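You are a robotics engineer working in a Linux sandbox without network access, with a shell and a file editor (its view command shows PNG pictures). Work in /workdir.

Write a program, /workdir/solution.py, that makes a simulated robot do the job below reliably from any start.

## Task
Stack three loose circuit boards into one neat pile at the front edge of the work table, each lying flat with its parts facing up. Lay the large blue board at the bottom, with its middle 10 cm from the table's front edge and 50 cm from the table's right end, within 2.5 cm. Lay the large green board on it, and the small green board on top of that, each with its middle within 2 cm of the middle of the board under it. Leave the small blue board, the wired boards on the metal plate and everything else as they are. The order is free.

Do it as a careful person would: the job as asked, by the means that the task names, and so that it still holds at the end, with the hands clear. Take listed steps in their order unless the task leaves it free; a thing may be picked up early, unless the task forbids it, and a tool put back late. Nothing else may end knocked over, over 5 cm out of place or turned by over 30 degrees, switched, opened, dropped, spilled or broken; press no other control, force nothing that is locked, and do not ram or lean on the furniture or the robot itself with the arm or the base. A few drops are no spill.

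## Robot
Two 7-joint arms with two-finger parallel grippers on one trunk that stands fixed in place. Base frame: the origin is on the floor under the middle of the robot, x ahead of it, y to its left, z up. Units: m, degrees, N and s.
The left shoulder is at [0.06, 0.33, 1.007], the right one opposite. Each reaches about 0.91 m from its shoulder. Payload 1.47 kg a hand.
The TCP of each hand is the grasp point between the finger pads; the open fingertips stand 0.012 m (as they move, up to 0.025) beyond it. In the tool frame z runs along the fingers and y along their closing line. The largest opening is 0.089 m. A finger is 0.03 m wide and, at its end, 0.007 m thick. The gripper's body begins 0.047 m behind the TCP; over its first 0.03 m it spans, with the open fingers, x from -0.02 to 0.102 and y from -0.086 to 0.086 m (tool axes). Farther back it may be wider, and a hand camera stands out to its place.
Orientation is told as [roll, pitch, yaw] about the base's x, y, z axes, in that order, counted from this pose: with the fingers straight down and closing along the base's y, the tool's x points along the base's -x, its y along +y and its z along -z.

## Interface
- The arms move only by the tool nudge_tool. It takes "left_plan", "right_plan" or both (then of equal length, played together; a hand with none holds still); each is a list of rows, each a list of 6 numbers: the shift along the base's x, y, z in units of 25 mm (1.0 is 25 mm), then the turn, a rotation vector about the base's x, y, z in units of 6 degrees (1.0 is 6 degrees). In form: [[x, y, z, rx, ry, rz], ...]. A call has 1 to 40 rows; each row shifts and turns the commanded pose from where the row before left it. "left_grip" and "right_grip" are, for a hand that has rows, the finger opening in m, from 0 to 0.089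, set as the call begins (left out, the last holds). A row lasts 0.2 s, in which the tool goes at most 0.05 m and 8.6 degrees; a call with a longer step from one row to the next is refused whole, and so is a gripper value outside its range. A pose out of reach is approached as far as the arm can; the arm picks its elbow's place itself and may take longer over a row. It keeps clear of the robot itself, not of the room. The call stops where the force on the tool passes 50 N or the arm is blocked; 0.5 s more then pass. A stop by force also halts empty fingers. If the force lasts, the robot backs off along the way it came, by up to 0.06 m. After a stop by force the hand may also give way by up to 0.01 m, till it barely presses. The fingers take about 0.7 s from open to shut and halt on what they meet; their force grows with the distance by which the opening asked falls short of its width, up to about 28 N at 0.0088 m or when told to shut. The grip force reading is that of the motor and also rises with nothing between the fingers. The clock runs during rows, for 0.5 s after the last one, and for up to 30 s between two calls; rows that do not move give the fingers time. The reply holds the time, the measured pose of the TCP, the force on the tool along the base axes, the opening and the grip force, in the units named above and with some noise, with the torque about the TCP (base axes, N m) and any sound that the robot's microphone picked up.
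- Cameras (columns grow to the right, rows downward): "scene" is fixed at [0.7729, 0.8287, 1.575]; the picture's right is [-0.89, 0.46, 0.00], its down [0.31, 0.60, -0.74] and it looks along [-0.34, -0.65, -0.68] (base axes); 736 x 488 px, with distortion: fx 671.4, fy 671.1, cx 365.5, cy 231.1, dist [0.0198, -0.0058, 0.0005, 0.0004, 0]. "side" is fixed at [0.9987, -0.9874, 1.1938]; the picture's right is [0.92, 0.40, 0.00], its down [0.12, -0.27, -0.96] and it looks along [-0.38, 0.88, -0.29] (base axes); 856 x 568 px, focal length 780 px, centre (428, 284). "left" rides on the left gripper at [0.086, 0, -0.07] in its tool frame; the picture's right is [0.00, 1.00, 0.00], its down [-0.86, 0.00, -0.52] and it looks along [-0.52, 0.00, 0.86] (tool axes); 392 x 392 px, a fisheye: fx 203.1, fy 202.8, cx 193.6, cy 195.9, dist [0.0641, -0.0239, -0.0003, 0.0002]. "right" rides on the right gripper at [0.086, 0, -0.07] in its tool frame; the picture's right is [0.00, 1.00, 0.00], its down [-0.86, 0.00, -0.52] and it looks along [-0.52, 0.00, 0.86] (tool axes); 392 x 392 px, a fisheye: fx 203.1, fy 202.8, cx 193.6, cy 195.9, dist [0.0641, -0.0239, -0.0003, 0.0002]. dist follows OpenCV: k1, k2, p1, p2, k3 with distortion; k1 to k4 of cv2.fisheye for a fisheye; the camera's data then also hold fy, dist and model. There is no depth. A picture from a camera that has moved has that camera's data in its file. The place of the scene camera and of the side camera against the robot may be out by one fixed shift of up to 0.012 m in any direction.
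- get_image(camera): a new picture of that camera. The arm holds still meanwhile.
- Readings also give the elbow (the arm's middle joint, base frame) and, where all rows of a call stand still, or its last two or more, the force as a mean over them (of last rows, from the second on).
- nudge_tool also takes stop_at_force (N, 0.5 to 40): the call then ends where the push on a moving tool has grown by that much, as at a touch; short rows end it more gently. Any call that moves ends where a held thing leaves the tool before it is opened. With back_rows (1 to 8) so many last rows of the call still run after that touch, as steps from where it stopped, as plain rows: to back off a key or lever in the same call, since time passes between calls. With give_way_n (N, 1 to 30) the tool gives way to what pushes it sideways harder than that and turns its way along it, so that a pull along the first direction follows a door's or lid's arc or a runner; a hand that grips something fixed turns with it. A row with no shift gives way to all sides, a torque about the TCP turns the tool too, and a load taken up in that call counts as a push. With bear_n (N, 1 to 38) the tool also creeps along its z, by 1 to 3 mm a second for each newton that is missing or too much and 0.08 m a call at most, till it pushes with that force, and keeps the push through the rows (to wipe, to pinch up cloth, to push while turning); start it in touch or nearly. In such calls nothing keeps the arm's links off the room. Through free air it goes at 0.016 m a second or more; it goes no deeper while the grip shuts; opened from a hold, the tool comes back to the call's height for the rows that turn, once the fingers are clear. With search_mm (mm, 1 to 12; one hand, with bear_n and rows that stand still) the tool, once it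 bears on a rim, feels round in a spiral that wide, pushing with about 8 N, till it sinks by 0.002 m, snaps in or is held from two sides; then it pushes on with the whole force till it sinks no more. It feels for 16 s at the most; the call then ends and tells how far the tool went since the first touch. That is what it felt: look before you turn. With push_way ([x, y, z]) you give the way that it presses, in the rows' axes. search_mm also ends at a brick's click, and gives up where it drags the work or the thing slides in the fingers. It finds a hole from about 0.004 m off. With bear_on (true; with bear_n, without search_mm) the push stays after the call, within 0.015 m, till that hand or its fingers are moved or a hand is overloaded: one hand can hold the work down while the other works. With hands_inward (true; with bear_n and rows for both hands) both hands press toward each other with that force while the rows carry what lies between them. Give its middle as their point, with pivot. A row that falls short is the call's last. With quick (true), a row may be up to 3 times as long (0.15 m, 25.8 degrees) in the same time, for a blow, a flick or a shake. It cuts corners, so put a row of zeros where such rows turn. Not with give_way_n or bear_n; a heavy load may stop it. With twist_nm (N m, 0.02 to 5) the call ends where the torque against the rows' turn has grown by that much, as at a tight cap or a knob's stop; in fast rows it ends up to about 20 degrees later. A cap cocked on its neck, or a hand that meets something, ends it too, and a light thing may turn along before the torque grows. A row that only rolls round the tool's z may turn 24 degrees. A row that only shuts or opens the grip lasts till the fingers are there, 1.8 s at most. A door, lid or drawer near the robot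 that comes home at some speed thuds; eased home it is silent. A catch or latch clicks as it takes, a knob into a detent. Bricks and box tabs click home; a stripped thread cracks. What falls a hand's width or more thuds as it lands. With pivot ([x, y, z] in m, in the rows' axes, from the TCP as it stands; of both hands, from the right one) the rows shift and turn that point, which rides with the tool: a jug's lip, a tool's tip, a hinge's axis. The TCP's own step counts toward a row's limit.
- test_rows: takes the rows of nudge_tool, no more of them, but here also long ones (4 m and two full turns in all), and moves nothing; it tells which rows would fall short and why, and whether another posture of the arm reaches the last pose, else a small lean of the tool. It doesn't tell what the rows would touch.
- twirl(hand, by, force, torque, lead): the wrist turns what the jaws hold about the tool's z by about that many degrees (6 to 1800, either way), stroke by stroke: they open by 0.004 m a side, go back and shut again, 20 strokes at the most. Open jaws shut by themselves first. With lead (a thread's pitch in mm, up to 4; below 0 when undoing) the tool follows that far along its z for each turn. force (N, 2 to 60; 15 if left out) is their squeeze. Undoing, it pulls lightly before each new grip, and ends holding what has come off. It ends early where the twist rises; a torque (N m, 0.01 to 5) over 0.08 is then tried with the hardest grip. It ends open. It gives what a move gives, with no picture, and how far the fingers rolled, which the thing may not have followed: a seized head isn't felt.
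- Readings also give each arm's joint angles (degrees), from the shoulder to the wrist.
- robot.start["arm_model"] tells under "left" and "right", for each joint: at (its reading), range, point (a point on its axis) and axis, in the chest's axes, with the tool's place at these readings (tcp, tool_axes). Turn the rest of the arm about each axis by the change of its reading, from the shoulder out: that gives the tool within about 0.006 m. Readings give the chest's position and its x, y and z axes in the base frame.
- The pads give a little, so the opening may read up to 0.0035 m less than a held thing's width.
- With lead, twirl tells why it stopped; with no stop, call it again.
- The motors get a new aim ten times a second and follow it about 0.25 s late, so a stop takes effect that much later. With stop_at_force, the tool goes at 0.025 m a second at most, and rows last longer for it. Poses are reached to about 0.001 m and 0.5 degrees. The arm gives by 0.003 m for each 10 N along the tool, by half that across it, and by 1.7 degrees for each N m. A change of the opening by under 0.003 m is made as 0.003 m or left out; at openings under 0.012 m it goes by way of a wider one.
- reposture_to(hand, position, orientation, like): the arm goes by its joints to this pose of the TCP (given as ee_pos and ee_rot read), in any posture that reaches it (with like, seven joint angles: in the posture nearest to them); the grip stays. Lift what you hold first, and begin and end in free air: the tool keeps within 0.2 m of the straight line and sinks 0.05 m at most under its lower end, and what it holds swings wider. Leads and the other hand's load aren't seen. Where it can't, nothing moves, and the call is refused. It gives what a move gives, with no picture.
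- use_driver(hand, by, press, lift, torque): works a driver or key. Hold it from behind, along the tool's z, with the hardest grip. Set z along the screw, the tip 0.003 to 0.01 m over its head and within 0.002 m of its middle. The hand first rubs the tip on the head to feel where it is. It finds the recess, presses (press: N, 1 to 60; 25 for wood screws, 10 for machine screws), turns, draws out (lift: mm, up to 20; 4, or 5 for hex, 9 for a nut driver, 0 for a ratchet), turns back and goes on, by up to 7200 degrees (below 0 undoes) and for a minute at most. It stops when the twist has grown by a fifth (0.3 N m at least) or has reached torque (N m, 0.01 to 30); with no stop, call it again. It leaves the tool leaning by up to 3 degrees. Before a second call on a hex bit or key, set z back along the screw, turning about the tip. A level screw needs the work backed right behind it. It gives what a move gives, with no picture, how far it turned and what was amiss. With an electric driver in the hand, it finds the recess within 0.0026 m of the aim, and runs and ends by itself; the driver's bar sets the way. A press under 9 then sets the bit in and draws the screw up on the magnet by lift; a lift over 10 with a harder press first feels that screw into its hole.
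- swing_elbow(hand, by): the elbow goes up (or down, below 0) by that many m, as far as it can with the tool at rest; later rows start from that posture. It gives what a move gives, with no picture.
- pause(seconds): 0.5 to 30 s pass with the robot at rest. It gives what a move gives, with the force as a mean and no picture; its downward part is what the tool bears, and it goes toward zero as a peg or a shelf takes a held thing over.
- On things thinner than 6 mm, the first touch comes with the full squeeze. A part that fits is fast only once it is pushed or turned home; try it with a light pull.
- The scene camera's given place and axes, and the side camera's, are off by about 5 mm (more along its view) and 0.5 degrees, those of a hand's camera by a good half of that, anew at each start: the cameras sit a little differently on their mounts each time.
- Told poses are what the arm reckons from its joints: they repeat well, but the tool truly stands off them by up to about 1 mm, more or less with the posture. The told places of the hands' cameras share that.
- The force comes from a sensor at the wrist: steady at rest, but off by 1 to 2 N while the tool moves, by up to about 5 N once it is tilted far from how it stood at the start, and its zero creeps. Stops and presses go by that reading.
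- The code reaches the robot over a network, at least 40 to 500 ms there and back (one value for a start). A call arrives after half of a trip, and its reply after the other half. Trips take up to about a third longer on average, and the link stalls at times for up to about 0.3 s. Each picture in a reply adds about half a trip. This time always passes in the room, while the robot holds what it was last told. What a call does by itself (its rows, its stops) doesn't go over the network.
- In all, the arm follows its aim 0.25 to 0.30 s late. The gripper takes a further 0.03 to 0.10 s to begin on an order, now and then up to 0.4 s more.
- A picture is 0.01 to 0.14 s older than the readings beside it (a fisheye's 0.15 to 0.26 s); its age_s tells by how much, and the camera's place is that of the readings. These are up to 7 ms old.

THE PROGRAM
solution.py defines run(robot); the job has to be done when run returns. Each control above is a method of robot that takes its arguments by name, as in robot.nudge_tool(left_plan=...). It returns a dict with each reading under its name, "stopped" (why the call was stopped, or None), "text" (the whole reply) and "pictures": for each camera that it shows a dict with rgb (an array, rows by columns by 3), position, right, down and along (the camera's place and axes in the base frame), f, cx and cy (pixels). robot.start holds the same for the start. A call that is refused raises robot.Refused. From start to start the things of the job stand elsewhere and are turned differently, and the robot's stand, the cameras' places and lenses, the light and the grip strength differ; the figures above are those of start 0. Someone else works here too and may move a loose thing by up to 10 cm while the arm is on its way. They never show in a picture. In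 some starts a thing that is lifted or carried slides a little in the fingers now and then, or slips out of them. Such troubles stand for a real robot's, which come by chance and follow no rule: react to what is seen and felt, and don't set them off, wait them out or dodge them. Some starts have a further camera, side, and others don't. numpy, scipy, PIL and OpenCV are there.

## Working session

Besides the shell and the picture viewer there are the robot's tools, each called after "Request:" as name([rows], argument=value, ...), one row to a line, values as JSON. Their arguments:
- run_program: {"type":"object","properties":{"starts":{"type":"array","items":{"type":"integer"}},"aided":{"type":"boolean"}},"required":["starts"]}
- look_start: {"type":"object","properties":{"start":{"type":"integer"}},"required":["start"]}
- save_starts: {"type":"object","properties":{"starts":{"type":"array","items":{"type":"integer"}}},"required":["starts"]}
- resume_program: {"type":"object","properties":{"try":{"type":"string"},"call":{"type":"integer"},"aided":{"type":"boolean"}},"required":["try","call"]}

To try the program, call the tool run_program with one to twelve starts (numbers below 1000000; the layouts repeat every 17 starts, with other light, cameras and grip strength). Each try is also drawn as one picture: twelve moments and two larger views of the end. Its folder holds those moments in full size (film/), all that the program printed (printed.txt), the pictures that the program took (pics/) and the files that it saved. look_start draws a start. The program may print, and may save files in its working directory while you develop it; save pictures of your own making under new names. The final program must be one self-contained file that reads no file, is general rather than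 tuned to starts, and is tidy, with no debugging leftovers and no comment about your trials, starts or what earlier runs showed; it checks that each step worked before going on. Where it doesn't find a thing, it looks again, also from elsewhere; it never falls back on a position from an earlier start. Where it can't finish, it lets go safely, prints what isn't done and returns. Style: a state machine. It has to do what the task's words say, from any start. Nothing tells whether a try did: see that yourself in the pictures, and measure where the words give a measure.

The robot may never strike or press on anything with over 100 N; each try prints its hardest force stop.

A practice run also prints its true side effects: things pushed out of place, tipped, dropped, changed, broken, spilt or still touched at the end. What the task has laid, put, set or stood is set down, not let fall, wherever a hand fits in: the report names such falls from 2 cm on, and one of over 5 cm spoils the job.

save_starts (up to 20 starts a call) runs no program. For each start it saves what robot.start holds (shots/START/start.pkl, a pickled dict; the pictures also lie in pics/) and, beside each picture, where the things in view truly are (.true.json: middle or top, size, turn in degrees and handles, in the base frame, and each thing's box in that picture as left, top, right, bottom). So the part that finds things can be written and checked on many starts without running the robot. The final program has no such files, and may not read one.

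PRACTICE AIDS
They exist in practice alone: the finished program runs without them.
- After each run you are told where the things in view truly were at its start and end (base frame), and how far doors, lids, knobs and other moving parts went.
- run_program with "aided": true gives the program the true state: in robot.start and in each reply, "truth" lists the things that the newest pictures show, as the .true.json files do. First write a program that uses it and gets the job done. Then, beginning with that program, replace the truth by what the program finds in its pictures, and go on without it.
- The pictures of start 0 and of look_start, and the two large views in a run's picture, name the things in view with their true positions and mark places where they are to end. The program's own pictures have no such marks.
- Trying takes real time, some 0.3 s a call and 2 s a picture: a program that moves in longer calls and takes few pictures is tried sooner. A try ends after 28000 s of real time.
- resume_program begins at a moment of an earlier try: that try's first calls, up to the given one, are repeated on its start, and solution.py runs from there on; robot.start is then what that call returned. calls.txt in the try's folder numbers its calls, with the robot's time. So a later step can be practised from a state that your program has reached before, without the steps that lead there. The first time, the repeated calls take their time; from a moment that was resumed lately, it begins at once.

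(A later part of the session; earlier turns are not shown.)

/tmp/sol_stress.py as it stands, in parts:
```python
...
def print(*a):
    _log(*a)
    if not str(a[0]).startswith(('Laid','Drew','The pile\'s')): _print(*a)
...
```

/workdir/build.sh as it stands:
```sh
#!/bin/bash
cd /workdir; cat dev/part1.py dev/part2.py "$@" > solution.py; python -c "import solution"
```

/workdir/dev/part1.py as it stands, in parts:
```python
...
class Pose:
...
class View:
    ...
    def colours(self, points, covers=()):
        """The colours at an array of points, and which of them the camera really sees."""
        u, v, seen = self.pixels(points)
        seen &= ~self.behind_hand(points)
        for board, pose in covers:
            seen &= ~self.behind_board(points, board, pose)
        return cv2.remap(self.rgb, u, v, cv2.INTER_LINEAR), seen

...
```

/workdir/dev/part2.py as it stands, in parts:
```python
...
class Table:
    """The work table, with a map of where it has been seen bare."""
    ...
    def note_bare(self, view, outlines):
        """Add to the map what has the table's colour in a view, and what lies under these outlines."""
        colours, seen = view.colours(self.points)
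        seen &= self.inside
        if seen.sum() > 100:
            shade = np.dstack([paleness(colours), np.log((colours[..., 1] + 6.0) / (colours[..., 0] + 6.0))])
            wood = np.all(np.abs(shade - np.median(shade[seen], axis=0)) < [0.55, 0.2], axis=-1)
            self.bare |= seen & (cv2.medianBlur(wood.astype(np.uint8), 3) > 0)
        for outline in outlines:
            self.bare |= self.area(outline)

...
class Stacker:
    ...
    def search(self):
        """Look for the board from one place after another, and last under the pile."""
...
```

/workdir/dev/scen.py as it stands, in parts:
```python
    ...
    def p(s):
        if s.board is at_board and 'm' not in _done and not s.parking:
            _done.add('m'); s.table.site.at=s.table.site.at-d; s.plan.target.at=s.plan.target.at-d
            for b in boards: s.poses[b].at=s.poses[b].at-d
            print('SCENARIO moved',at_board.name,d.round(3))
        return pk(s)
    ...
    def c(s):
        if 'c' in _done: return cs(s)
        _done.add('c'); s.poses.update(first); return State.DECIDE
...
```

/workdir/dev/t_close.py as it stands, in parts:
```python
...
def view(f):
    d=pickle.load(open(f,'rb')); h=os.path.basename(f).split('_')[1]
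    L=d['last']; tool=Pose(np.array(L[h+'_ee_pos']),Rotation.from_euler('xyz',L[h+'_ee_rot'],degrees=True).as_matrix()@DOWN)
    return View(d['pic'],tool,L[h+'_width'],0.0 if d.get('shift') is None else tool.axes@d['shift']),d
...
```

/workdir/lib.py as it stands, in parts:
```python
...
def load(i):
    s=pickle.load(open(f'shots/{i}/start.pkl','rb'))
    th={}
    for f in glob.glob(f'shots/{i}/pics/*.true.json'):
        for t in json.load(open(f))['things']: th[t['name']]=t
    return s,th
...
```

```bash
cd /workdir && cat > dev/brush.py <<'E'
import sys,glob,re,pickle,numpy as np
for d in sorted(sum([glob.glob('/workdir/runs/'+p) for p in sys.argv[1:]],[])):
    last={}
    for f in sorted(glob.glob(d+'/p*.pkl'),key=lambda f:int(re.search(r'/p(\d+)_',f)[1])):
        D=pickle.load(open(f,'rb')); T=D['truth']
        for n,t in T.items():
            if n in('video board','sound board','serial board','dead logic chip') or 'wire' in n: continue
            if n in last and (np.linalg.norm(np.subtract(t['centre'],last[n]['centre']))>0.002 or abs((t.get('yaw',0)-last[n].get('yaw',0)+180)%360-180)>2):
                print(f[14:],D['board'],'|',n,last[n]['centre'],last[n].get('yaw'),'->',t['centre'],t.get('yaw'))
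            last[n]=t
E
python dev/brush.py '00[789]*' '01*'; grep -E '^  \[|^[A-Z]|DROP|rest' runs/016_start149/log.txt | grep -v recover | cut -c1-125 | head -40
```

```text
007_start1/p36_right_inspect.pkl small green board | black jumper cap [0.996, 0.24, 0.888] -90.0 -> [0.996, 0.255, 0.888] -90.0
007_start3/p23_right_carry.pkl large green board | black jumper cap [0.896, 0.205, 0.888] -90.0 -> [0.896, 0.19, 0.888] -90.0
007_start3/p24_right_inspect.pkl large green board | black jumper cap [0.896, 0.19, 0.888] -90.0 -> [0.896, 0.205, 0.888] -90.0
007_start3/p33_right_inspect.pkl small green board | black jumper cap [0.896, 0.205, 0.888] -90.0 -> [0.896, 0.19, 0.888] -90.0
008_start13/p16_left_carry.pkl large blue board | black jumper cap [0.896, 0.255, 0.888] -90.0 -> [0.896, 0.24, 0.888] -90.0
008_start15/p28_left_carry.pkl small green board | black jumper cap [0.896, 0.305, 0.888] -90.0 -> [0.896, 0.29, 0.888] -90.0
008_start15/p29_left_inspect.pkl small green board | black jumper cap [0.896, 0.29, 0.888] -90.0 -> [0.896, 0.305, 0.888] -90.0
008_start16/p13_left_carry.pkl large blue board | black jumper cap [0.896, 0.255, 0.888] -90.0 -> [0.896, 0.24, 0.888] -90.0
009_start105/p02_left_calibrate.pkl large blue board | black jumper cap [0.896, 0.205, 0.888] -90.0 -> [0.896, 0.19, 0.888] -90.0
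009_start105/p21_right_inspect.pkl large green board | black jumper cap [0.896, 0.19, 0.888] -90.0 -> [0.896, 0.205, 0.888] -90.0
009_start105/p30_right_inspect.pkl small green board | black jumper cap [0.896, 0.205, 0.888] -90.0 -> [0.896, 0.19, 0.888] -90.0
009_start107/p02_left_calibrate.pkl large blue board | black jumper cap [0.946, 0.205, 0.888] -90.0 -> [0.946, 0.19, 0.888] -90.0
009_start109/p24_right_inspect.pkl small green board | black jumper cap [0.896, 0.19, 0.888] -90.0 -> [0.896, 0.205, 0.888] -90.0
009_start109/p30_right_carry.pkl small green board | black jumper cap [0.896, 0.205, 0.888] -90.0 -> [0.896, 0.19, 0.888] -90.0
009_start109/p31_right_inspect.pkl small green board | black jumper cap [0.896, 0.19, 0.888] -90.0 -> [0.896, 0.205, 0.888] -90.0
010_start122/p43_right_pick.pkl large green board | black jumper cap [0.896, 0.205, 0.888] -90.0 -> [0.896, 0.19, 0.888] -90.0
010_start122/p46_right_carry.pkl large green board | black jumper cap [0.896, 0.19, 0.888] -90.0 -> [0.896, 0.205, 0.888] -90.0
011_start125/p14_left_pick.pkl large blue board | black jumper cap [0.946, 0.255, 0.888] -90.0 -> [0.946, 0.24, 0.888] -90.0
011_start125/p18_left_inspect.pkl large blue board | black jumper cap [0.946, 0.24, 0.888] -90.0 -> [0.946, 0.255, 0.888] -90.0
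011_start129/p17_left_carry.pkl large blue board | black jumper cap [0.946, 0.306, 0.888] -90.0 -> [0.946, 0.29, 0.888] -90.0
011_start129/p18_left_inspect.pkl large blue board | black jumper cap [0.946, 0.29, 0.888] -90.0 -> [0.946, 0.306, 0.888] -90.0
011_start129/p29_left_inspect.pkl large green board | black jumper cap [0.946, 0.306, 0.888] -90.0 -> [0.946, 0.29, 0.888] -90.0
013_start126/p60_left_carry.pkl small green board | black jumper cap [0.896, 0.205, 0.888] -90.0 -> [0.896, 0.19, 0.888] -90.0
013_start126/p62_left_inspect.pkl small green board | black jumper cap [0.896, 0.19, 0.888] -90.0 -> [0.896, 0.205, 0.888] -90.0
013_start126/p64_left_pick.pkl small green board | black jumper cap [0.896, 0.205, 0.888] -90.0 -> [0.896, 0.19, 0.888] -90.0
014_start130/p20_left_carry.pkl large blue board | black jumper cap [0.946, 0.305, 0.888] -90.0 -> [0.946, 0.29, 0.888] -90.0
014_start130/p21_left_inspect.pkl large blue board | black jumper cap [0.946, 0.29, 0.888] -90.0 -> [0.946, 0.305, 0.888] -90.0
014_start130/p30_left_inspect.pkl large green board | black jumper cap [0.946, 0.305, 0.888] -90.0 -> [0.946, 0.29, 0.888] -90.0
014_start134/p55_left_inspect.pkl small green board | black jumper cap [0.896, 0.29, 0.888] -90.0 -> [0.896, 0.305, 0.888] -90.0
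014_start135/p21_left_pick.pkl large blue board | black jumper cap [0.896, 0.255, 0.888] -90.0 -> [0.896, 0.24, 0.888] -90.0
014_start135/p22_left_pick.pkl large blue board | black jumper cap [0.896, 0.24, 0.888] -90.0 -> [0.896, 0.255, 0.888] -90.0
014_start136/p17_left_carry.pkl large blue board | black jumper cap [0.946, 0.305, 0.888] -90.0 -> [0.946, 0.29, 0.888] -90.0
014_start136/p18_left_inspect.pkl large blue board | black jumper cap [0.946, 0.29, 0.888] -90.0 -> [0.946, 0.305, 0.888] -90.0
014_start136/p28_left_inspect.pkl large green board | black jumper cap [0.946, 0.305, 0.888] -90.0 -> [0.946, 0.29, 0.888] -90.0
014_start136/p47_left_carry.pkl large green board | black jumper cap [0.946, 0.29, 0.888] -90.0 -> [0.946, 0.305, 0.888] -90.0
014_start136/p71_left_inspect.pkl small green board | black jumper cap [0.946, 0.305, 0.888] -90.0 -> [0.946, 0.29, 0.888] -90.0
014_start138/p13_left_pick.pkl large blue board | black jumper cap [0.996, 0.19, 0.888] -90.0 -> [0.996, 0.205, 0.888] -90.0
014_start138/p15_left_inspect.pkl large blue board | black jumper cap [0.996, 0.205, 0.888] -90.0 -> [0.996, 0.19, 0.888] -90.0
014_start138/p16_left_pick.pkl large blue board | black jumper cap [0.996, 0.19, 0.888] -90.0 -> [0.996, 0.205, 0.888] -90.0
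014_start138/p22_right_pick.pkl large blue board | black jumper cap [0.996, 0.205, 0.888] -90.0 -> [0.996, 0.19, 0.888] -90.0
015_start140/p09_left_measure_table.pkl large green board | black jumper cap [0.896, 0.205, 0.888] -90.0 -> [0.896, 0.19, 0.888] -90.0
015_start140/p12_left_inspect.pkl large blue board | black jumper cap [0.896, 0.19, 0.888] -90.0 -> [0.896, 0.205, 0.888] -90.0
015_start140/p13_left_pick.pkl large blue board | black jumper cap [0.896, 0.205, 0.888] -90.0 -> [0.896, 0.19, 0.888] -90.0
015_start140/p16_left_carry.pkl large blue board | black jumper cap [0.896, 0.19, 0.888] -90.0 -> [0.896, 0.205, 0.888] -90.0
015_start140/p17_left_carry.pkl large blue board | black jumper cap [0.896, 0.205, 0.888] -90.0 -> [0.896, 0.19, 0.888] -90.0
015_start140/p18_left_inspect.pkl large blue board | black jumper cap [0.896, 0.19, 0.888] -90.0 -> [0.896, 0.205, 0.888] -90.0
015_start140/p24_right_carry.pkl large green board | black jumper cap [0.896, 0.205, 0.888] -90.0 -> [0.896, 0.19, 0.888] -90.0
015_start140/p32_right_pick.pkl large blue board | black jumper cap [0.896, 0.19, 0.888] -90.0 -> [0.896, 0.205, 0.888] -90.0
015_start140/p33_right_pick.pkl large blue board | black jumper cap [0.896, 0.205, 0.888] -90.0 -> [0.896, 0.19, 0.888] -90.0
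015_start140/p34_right_carry.pkl large blue board | black jumper cap [0.896, 0.19, 0.888] -90.0 -> [0.896, 0.205, 0.888] -90.0
015_start140/p35_right_carry.pkl large blue board | black jumper cap [0.896, 0.205, 0.888] -90.0 -> [0.896, 0.19, 0.888] -90.0
015_start140/p36_right_inspect.pkl large blue board | black jumper cap [0.896, 0.19, 0.888] -90.0 -> [0.896, 0.205, 0.888] -90.0
015_start140/p41_right_carry.pkl large green board | black jumper cap [0.896, 0.205, 0.888] -90.0 -> [0.896, 0.19, 0.888] -90.0
015_start140/p50_right_inspect.pkl small green board | black jumper cap [0.896, 0.19, 0.888] -90.0 -> [0.896, 0.205, 0.888] -90.0
015_start141/p52_left_search.pkl large green board | black jumper cap [0.946, 0.205, 0.888] -90.0 -> [0.946, 0.19, 0.888] -90.0
015_start141/p54_left_search.pkl large green board | black jumper cap [0.946, 0.19, 0.888] -90.0 -> [0.946, 0.205, 0.888] -90.0
015_start142/p35_left_pick.pkl large blue board | black jumper cap [0.946, 0.255, 0.888] -90.0 -> [0.946, 0.24, 0.888] -90.0
015_start142/p65_left_carry.pkl large green board | black jumper cap [0.946, 0.24, 0.888] -90.0 -> [0.946, 0.255, 0.888] -90.0
015_start142/p77_left_carry.pkl large green board | black jumper cap [0.946, 0.255, 0.888] -90.0 -> [0.946, 0.24, 0.888] -90.0
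015_start142/p78_left_inspect.pkl large green board | black jumper cap [0.946, 0.24, 0.888] -90.0 -> [0.946, 0.255, 0.888] -90.0
015_start143/p43_right_inspect.pkl small green board | black jumper cap [0.896, 0.19, 0.888] -90.0 -> [0.896, 0.206, 0.888] -90.0
015_start145/p25_right_calibrate.pkl large blue board | black jumper cap [0.946, 0.255, 0.888] -90.0 -> [0.946, 0.24, 0.888] -90.0
015_start145/p36_left_inspect.pkl large blue board | black jumper cap [0.946, 0.24, 0.888] -90.0 -> [0.946, 0.255, 0.888] -90.0
015_start145/p52_left_search.pkl large green board | black jumper cap [0.946, 0.255, 0.888] -90.0 -> [0.946, 0.24, 0.888] -90.0
015_start145/p54_left_search.pkl large green board | black jumper cap [0.946, 0.24, 0.888] -90.0 -> [0.946, 0.255, 0.888] -90.0
015_start146/p15_left_inspect.pkl large blue board | black jumper cap [0.946, 0.305, 0.888] -90.0 -> [0.946, 0.29, 0.888] -90.0
015_start146/p16_left_pick.pkl large blue board | black jumper cap [0.946, 0.29, 0.888] -90.0 -> [0.946, 0.305, 0.888] -90.0
015_start146/p19_left_carry.pkl large blue board | black jumper cap [0.946, 0.305, 0.888] -90.0 -> [0.946, 0.29, 0.888] -90.0
015_start146/p47_left_carry.pkl large green board | black jumper cap [0.946, 0.29, 0.888] -90.0 -> [0.946, 0.305, 0.888] -90.0
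015_start146/p49_left_inspect.pkl large blue board | black jumper cap [0.946, 0.305, 0.888] -90.0 -> [0.946, 0.29, 0.888] -90.0
015_start146/p53_left_inspect.pkl large blue board | black jumper cap [0.946, 0.29, 0.888] -90.0 -> [0.946, 0.305, 0.888] -90.0
015_start146/p57_left_carry.pkl large blue board | black jumper cap [0.946, 0.305, 0.888] -90.0 -> [0.946, 0.29, 0.888] -90.0
015_start146/p58_left_inspect.pkl large blue board | black jumper cap [0.946, 0.29, 0.888] -90.0 -> [0.946, 0.305, 0.888] -90.0
015_start149/p18_right_carry.pkl small green board | black jumper cap [0.896, 0.256, 0.888] -90.0 -> [0.896, 0.24, 0.888] -90.0
015_start149/p19_left_search.pkl large blue board | black jumper cap [0.896, 0.24, 0.888] -90.0 -> [0.896, 0.256, 0.888] -90.0
015_start149/p36_left_carry.pkl large blue board | black jumper cap [0.896, 0.256, 0.888] -90.0 -> [0.896, 0.24, 0.888] -90.0
015_start149/p38_right_pick.pkl large blue board | black jumper cap [0.896, 0.24, 0.888] -90.0 -> [0.896, 0.256, 0.888] -90.0
015_start149/p39_right_pick.pkl large blue board | black jumper cap [0.896, 0.256, 0.888] -90.0 -> [0.896, 0.24, 0.888] -90.0
015_start149/p42_right_inspect.pkl large blue board | black jumper cap [0.896, 0.24, 0.888] -90.0 -> [0.896, 0.256, 0.888] -90.0
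015_start149/p53_right_carry.pkl large green board | black jumper cap [0.896, 0.256, 0.888] -90.0 -> [0.896, 0.24, 0.888] -90.0
015_start149/p60_left_search.pkl small green board | black jumper cap [0.896, 0.24, 0.888] -90.0 -> [0.896, 0.256, 0.888] -90.0
015_start149/p62_left_search.pkl small green board | black jumper cap [0.896, 0.256, 0.888] -90.0 -> [0.896, 0.24, 0.888] -90.0
015_start149/p64_left_search.pkl small green board | black jumper cap [0.896, 0.24, 0.888] -90.0 -> [0.896, 0.256, 0.888] -90.0
015_start149/p66_left_search.pkl small green board | blue jumper cap [0.936, 0.294, 0.888] -90.0 -> [0.947, 0.294, 0.888] -90.0
015_start150/p67_left_search.pkl small green board | black jumper cap [0.996, 0.255, 0.888] -90.0 -> [0.996, 0.24, 0.888] -90.0
015_start150/p69_left_search.pkl small green board | black jumper cap [0.996, 0.24, 0.888] -90.0 -> [0.996, 0.255, 0.888] -90.0
015_start150/p71_left_search.pkl small green board | black jumper cap [0.996, 0.255, 0.888] -90.0 -> [0.996, 0.24, 0.888] -90.0
016_start141/p43_left_pick.pkl large blue board | black jumper cap [0.946, 0.205, 0.888] -90.0 -> [0.946, 0.19, 0.888] -90.0
016_start141/p46_left_carry.pkl large blue board | black jumper cap [0.946, 0.19, 0.888] -90.0 -> [0.946, 0.205, 0.888] -90.0
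016_start149/p17_right_inspect.pkl small green board | flux brush [0.769, -0.21, 0.766] -90.0 -> [0.758, -0.231, 0.766] -73.0
016_start149/p58_left_carry.pkl large blue board | black jumper cap [0.896, 0.256, 0.888] -90.0 -> [0.896, 0.24, 0.888] -90.0
016_start149/p63_left_carry.pkl large blue board | black jumper cap [0.896, 0.24, 0.888] -90.0 -> [0.896, 0.256, 0.888] -90.0
016_start149/p65_left_check_site.pkl large blue board | black jumper cap [0.896, 0.256, 0.888] -90.0 -> [0.896, 0.24, 0.888] -90.0
016_start149/p72_left_inspect.pkl large blue board | black jumper cap [0.896, 0.24, 0.888] -90.0 -> [0.896, 0.256, 0.888] -90.0
016_start149/p84_left_inspect.pkl large blue board | black jumper cap [0.896, 0.256, 0.888] -90.0 -> [0.896, 0.24, 0.888] -90.0
016_start151/p18_left_inspect.pkl small green board | flux brush [0.768, -0.16, 0.766] -90.0 -> [0.768, -0.162, 0.766] -89.0
016_start151/p21_right_carry.pkl small green board | flux brush [0.768, -0.162, 0.766] -89.0 -> [0.769, -0.169, 0.766] -89.0
016_start154/p96_right_carry.pkl small green board | black jumper cap [0.996, 0.255, 0.888] -90.0 -> [0.996, 0.24, 0.888] -90.0
SCENARIO intruder small green board [ 0.011 -0.019  0.   ]
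  [survey l p0 5s] vid [0.657 0.214 0.755] y-126 t0.0 | err [-0.  6.] true t0 z[0.76, 0.773]
  [calibrate l p4 31s] vid [0.656 0.208 0.763] y-126 t0.2 | err [-1. -0.] true t0 z[0.76, 0.773] shift [[-1.4, 0.1], None] h 
  [calibrate r p8 54s] sou [ 0.623 -0.257  0.76 ] y-102 t0.4 | err [0. 1.] true t0 z[0.76, 0.773] shift [[-1.4, 0.1], [3.3, 1
The pile's place is at [0.598 0.   ].
  [measure_table r p11 66s] sou [ 0.623 -0.257  0.76 ] y-102 t0.4 | err [0. 1.] true t0 z[0.76, 0.773]
  [check_site r p12 70s] sou [ 0.624 -0.259  0.76 ] y-102 t0.4 | err [ 1. -1.] true t0 z[0.76, 0.773]
  [inspect r p13 73s] ser [ 0.762 -0.041  0.758] y1 t0.1 | err [1. 2.] true t0 z[0.76, 0.767]
  [draw r p14 83s] ser [ 0.762 -0.041  0.758] y1 t0.1 | err [-53.  13.] true t0 z[0.76, 0.767]
DRAW, small green board: it is no longer where it was
  [inspect r p15 87s] ser [ 0.816 -0.053  0.76 ] y-0 t0.7 | err [1. 1.] true t0 z[0.76, 0.767]
Drew the small green board by 0.13 m.
  [draw r p16 118s] ser [ 0.713 -0.135  0.76 ] y-1 t0.7 | err [-9. -5.] true t0 z[0.76, 0.767]
  [inspect r p17 122s] ser [ 0.719 -0.129  0.76 ] y0 t0.7 | err [1. 1.] true t0 z[0.76, 0.767]
Drew the small green board by 0.01 m.
  [draw r p18 134s] ser [ 0.714 -0.134  0.76 ] y-0 t0.7 | err [-2. -1.] true t0 z[0.76, 0.767]
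  [inspect r p19 137s] ser [ 0.716 -0.132  0.76 ] y1 t1.3 | err [1. 1.] true t0 z[0.76, 0.767]
  [pick r p21 150s] ser [ 0.715 -0.132  0.762] y1 t0.6 | err [-1.  1.] true t0 z[0.76, 0.767]
  [carry r p22 153s] ser [ 0.664 -0.077  0.785] y-2 t0.1 | err [-31.  35.] true t0 z[0.76, 0.767]
CARRY, small green board: it is not in the fingers
  [inspect r p23 158s] ser [ 0.696 -0.112  0.759] y-1 t0.8 | err [1. 0.] true t0 z[0.76, 0.767]
  [pick r p25 171s] ser [ 0.693 -0.11   0.759] y-1 t0.8 | err [-1.  2.] true t0 z[0.76, 0.767]
  [carry r p26 174s] ser [ 0.651 -0.067  0.785] y17 t0.2 | err [-9. 22.] true t0 z[0.76, 0.767]
CARRY, small green board: it is not in the fingers
  [inspect r p27 180s] ser [ 0.66  -0.089  0.759] y15 t1.2 | err [0. 0.] true t0 z[0.76, 0.767]
  [pick r p29 192s] ser [ 0.66  -0.089  0.761] y16 t0.4 | err [0. 0.] true t0 z[0.76, 0.767]
  [carry r p29 194s] ser [ 0.66  -0.088  0.785] y16 t0.0 | err [-3.  1.] true t0 z[0.76, 0.767]
CARRY, small green board: it is not in the fingers
  [inspect r p30 199s] ser [ 0.663 -0.087  0.76 ] y16 t1.1 | err [-0.  2.] true t0 z[0.76, 0.767]
  [pick r p32 212s] ser [ 0.661 -0.088  0.76 ] y16 t1.1 | err [-1.  1.] true t0 z[0.76, 0.767]
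  [carry r p33 215s] ser [ 0.609 -0.02   0.784] y15 t0.1 | err [-25.  30.] true t0 z[0.76, 0.767]
CARRY, small green board: it is not in the fingers
  [inspect r p34 221s] ser [ 0.634 -0.049  0.759] y17 t0.9 | err [0. 1.] true t0 z[0.76, 0.767]
  [pick l p36 236s] ser [ 0.632 -0.051  0.763] y16 t0.5 | err [-1.  0.] true t0 z[0.76, 0.767]
  [carry l p38 239s] ser [ 0.609 -0.019  0.783] y5 t0.2 | err [-2.  0.] true t0 z[0.781, 0.788]
  rest small green board -0.1 table 0.7590
Laid the small green board down at [ 0.609 -0.019].
  [set_down l p38 248s] ser [ 0.609 -0.019  0.763] y5 t0.0 | err [ 0. -0.] true t0 z[0.76, 0.767]
Not in place: large blue board, large green board, small green board.
  [finish l p38 252s] vid [0.656 0.208 0.763] y-126 t0.2 | err [-1. -0.] true t0 z[0.76, 0.773] sou [ 0.624 -0.259  0.76 ] y-
```

```bash
cd /workdir && sed -i "s/or 'wire' in n: continue/or 'wire' in n or 'jumper' in n: continue/" dev/brush.py && cat > dev/t_bare.py <<'E'
import sys; sys.path.insert(0,'/workdir/dev')
from t_close import *
import re
def maps(run,upto):
    fs=sorted(glob.glob(f'runs/{run}/p*.pkl'),key=lambda f:int(re.search(r'/p(\d+)_',f)[1]))[:upto]
    v,D=view(fs[-1]); c=D['truth']['work table']['centre']
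    T=Table(Pose(np.array([c[0]-.444,c[1]-.85,D['height']]),np.eye(3)))
    for f in fs:
        if any(k in f for k in('measure','check_site','inspect')):
            v,D=view(f); T.note_bare(v,[])
    col,seen=v.colours(T.points)
    return T,v,D,col*seen[...,None]
if __name__=='__main__':
    T,v,D,col=maps(sys.argv[1],int(sys.argv[2]))
    print(D['truth'].get('flux brush'))
    a=cv2.resize(np.uint8(col),None,fx=4,fy=4,interpolation=cv2.INTER_NEAREST); b=cv2.resize(np.uint8(T.bare)*255,None,fx=4,fy=4,interpolation=cv2.INTER_NEAREST)
    im=np.hstack([a,np.dstack([b]*3)])[::-1]; p=cv2.resize(np.uint8(v.rgb),(len(im),len(im)))
    cv2.imwrite('pics/bare.png',np.hstack([p,im])[...,::-1])
E
python dev/t_bare.py 016_start149 15
```

```text
{'name': 'flux brush', 'centre': [0.769, -0.21, 0.766], 'size': [0.15, 0.014, 0.019], 'yaw': -90.0, 'tilt': 90, 'foot_top_z': [0.758, 0.775]}
```

View /workdir/pics/bare.png

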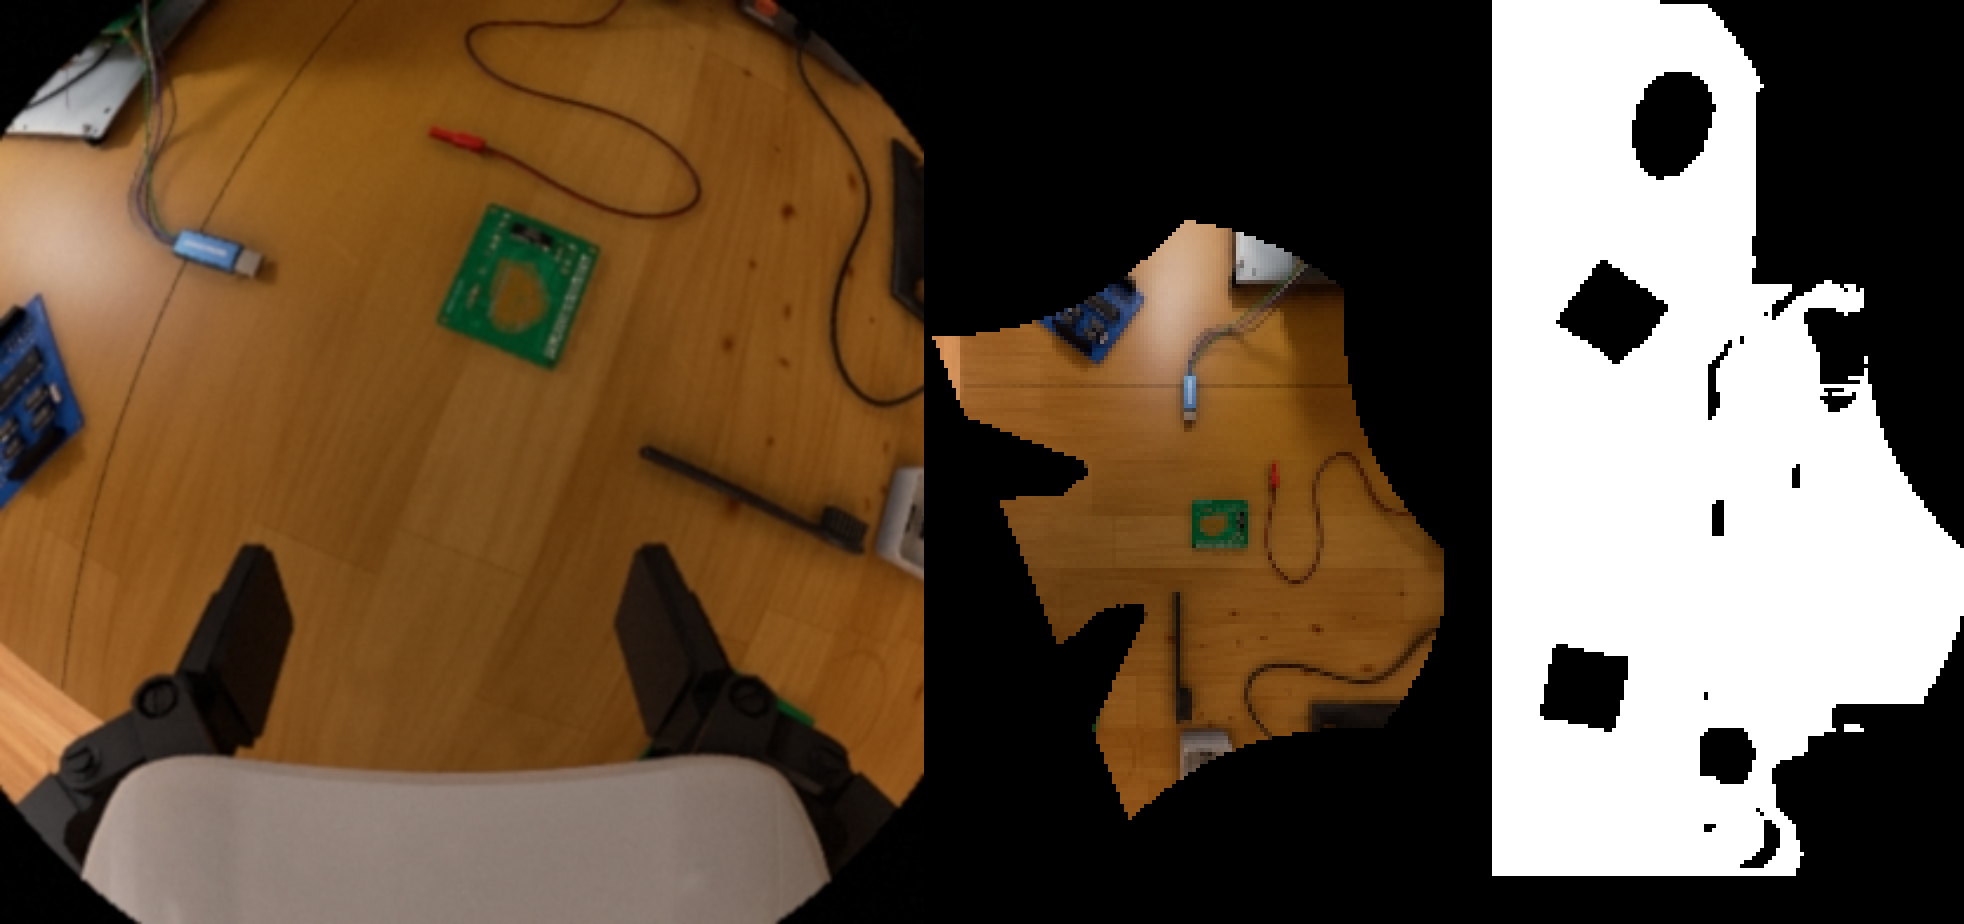

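```bash
cd /workdir && python - <<'E'
p='dev/part2.py'; s=open(p).read()
def rep(a,b,n=1):
    global s
    assert s.count(a)==n,(a,s.count(a)); s=s.replace(a,b)
rep('''        """Add to the map what has the table's colour in a view, and what lies under these outlines."""
''','''        """Bring the map up to date from a view, in which a bright spot may be mere glare.

        What lies under the outlines counts as bare."""
''')
rep('''            self.bare |= seen & (cv2.medianBlur(wood.astype(np.uint8), 3) > 0)
''','''            dark = colours.max(axis=-1) < np.median(colours[seen].max(axis=-1))
            self.bare = np.where(seen & (wood | dark), wood, self.bare)
''')
open(p,'w').write(s)
E
./build.sh && cat > dev/t_bare2.py <<'E'
import sys; sys.path.insert(0,'/workdir/dev')
from t_bare import *
rows=[]
for run in sys.argv[1:]:
    fs=sorted(glob.glob(f'runs/{run}/p*.pkl'),key=lambda f:int(re.search(r'/p(\d+)_',f)[1]))
    k=[i for i,f in enumerate(fs) if 'draw' in f]; k=k[0] if k else 14
    T,v,D,col=maps(run,k)
    a=cv2.resize(np.uint8(col),None,fx=2,fy=2,interpolation=cv2.INTER_NEAREST); b=cv2.resize(np.uint8(T.bare)*255,None,fx=2,fy=2,interpolation=cv2.INTER_NEAREST)
    rows.append(np.hstack([a,np.dstack([b]*3)])[::-1])
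im=np.vstack([np.hstack(rows[i:i+3]) for i in range(0,len(rows),3)])
cv2.imwrite('pics/bare.png',im[...,::-1])
E
python dev/t_bare2.py 016_start149 016_start151 016_start154 016_start141 015_start140 015_start142 014_start130 014_start132 014_start137
```

```text
(no output)
```

View /workdir/pics/bare.png

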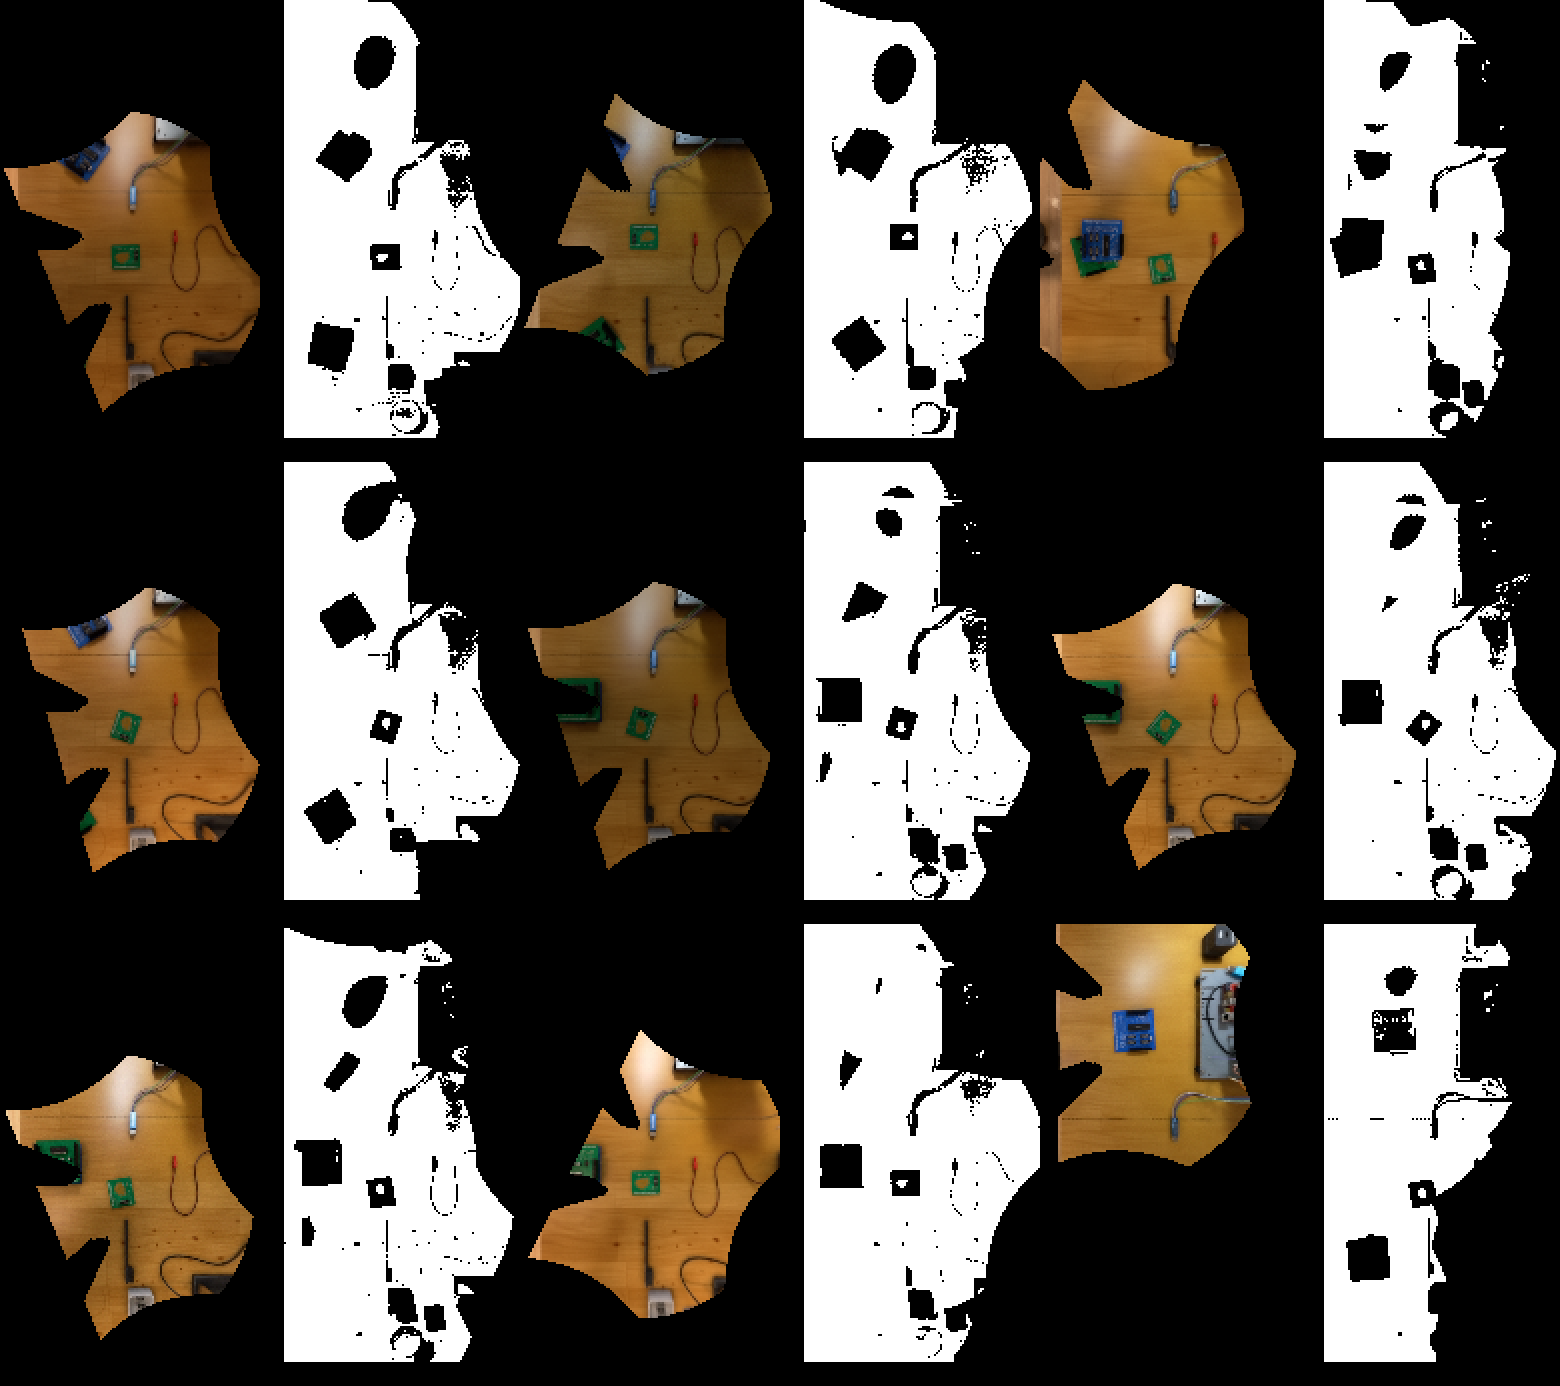

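```bash
cd /workdir && python - <<'E'
p='dev/part2.py'; s=open(p).read()
def rep(a,b,n=1):
    global s
    assert s.count(a)==n,(a,s.count(a)); s=s.replace(a,b)
rep('''            dark = colours.max(axis=-1) < np.median(colours[seen].max(axis=-1))
            self.bare = np.where(seen & (wood | dark), wood, self.bare)
''','''            light = colours.max(axis=-1).astype(np.uint8)
            wood &= light > 0.6 * cv2.medianBlur(light, 9)
            self.bare = np.where(seen & (wood | (light < np.median(light[seen]))), wood, self.bare)
''')
open(p,'w').write(s)
E
./build.sh && python dev/t_bare2.py 016_start149 016_start151 016_start154 016_start141 015_start140 015_start142 014_start130 014_start132 014_start137
```

```text
(no output)
```

View /workdir/pics/bare.png

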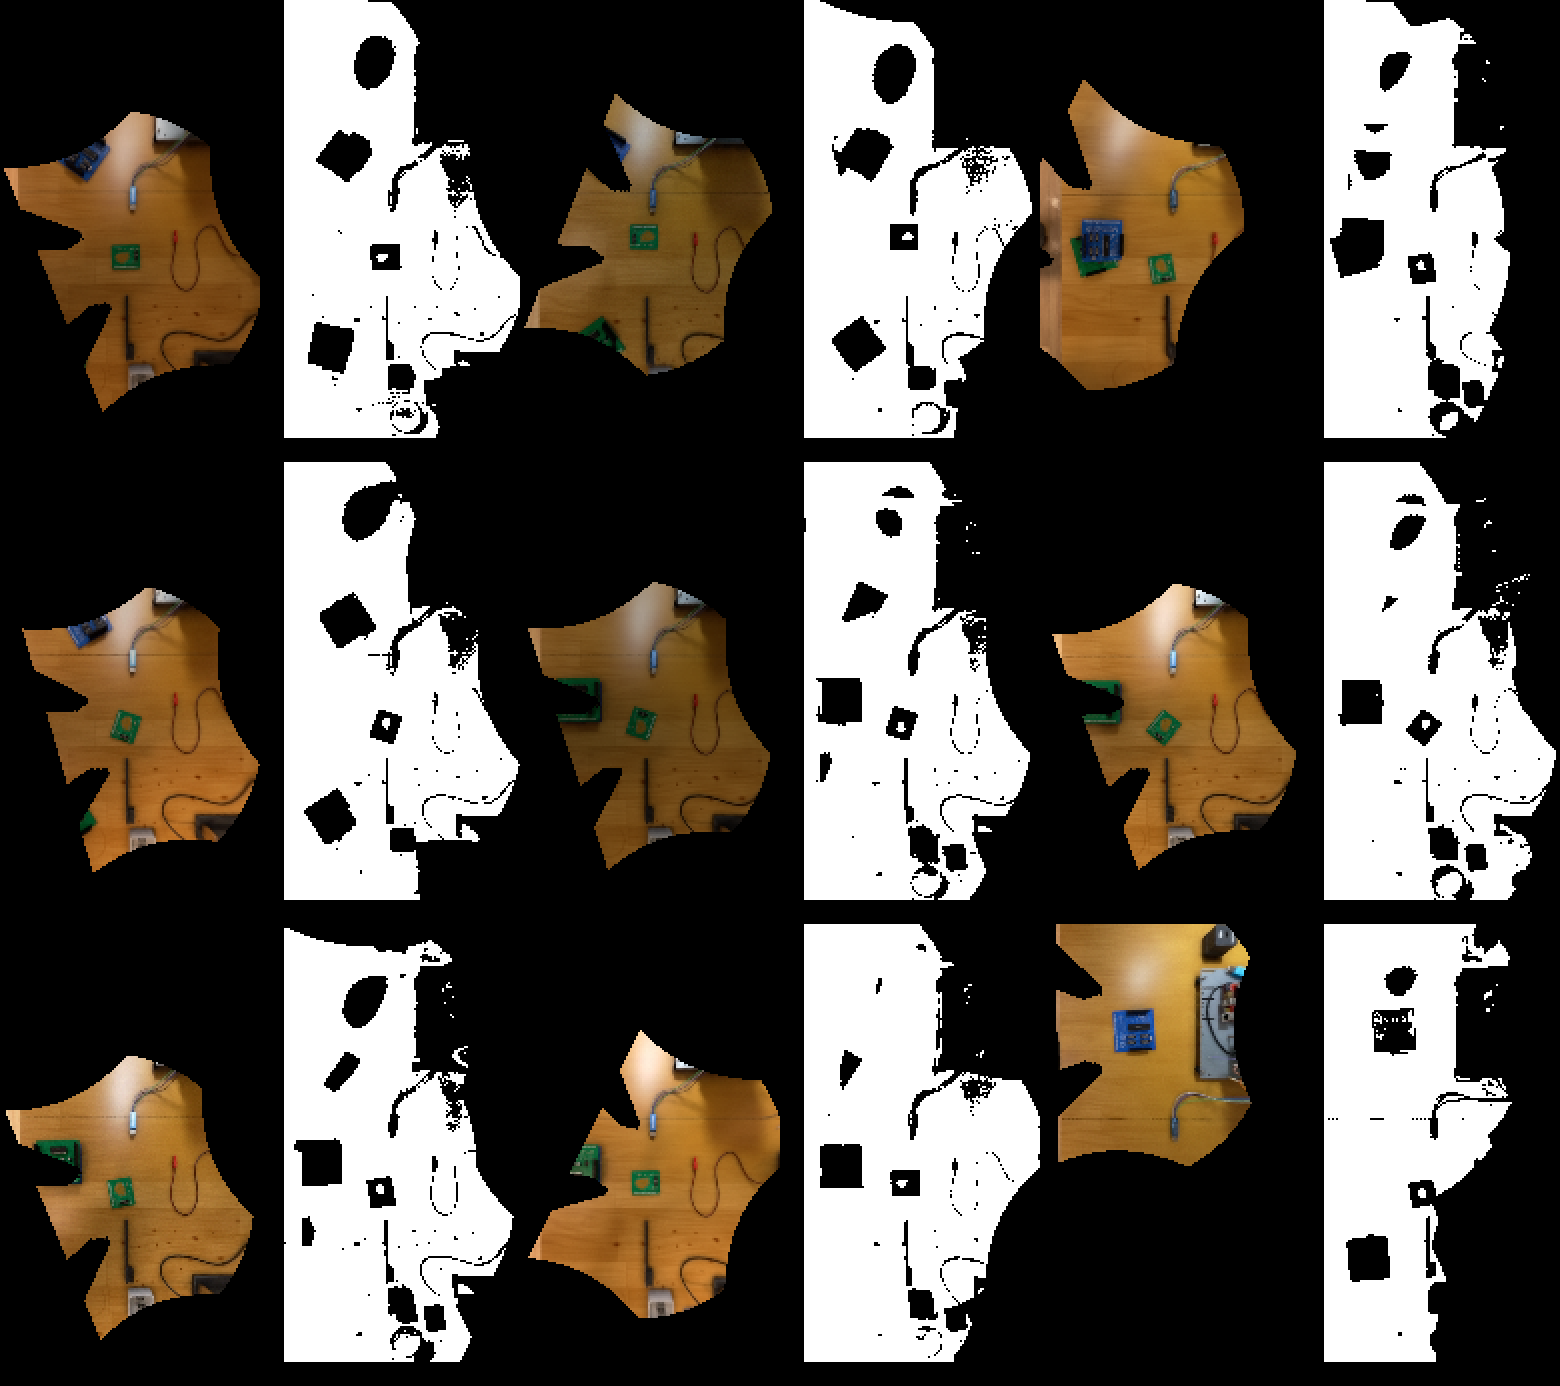

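```bash
cd /workdir && cat > dev/s_mix.py <<'E'
def _scenario(robot):
    c=[t for t in robot.start['truth'] if t['name']=='video board'][0]['centre']
    return s_intruder if abs(c[0]-0.6575)<0.002 else s_blind
E
./build.sh dev/debug.py dev/scen.py dev/s_mix.py
```

```text
(no output)
```

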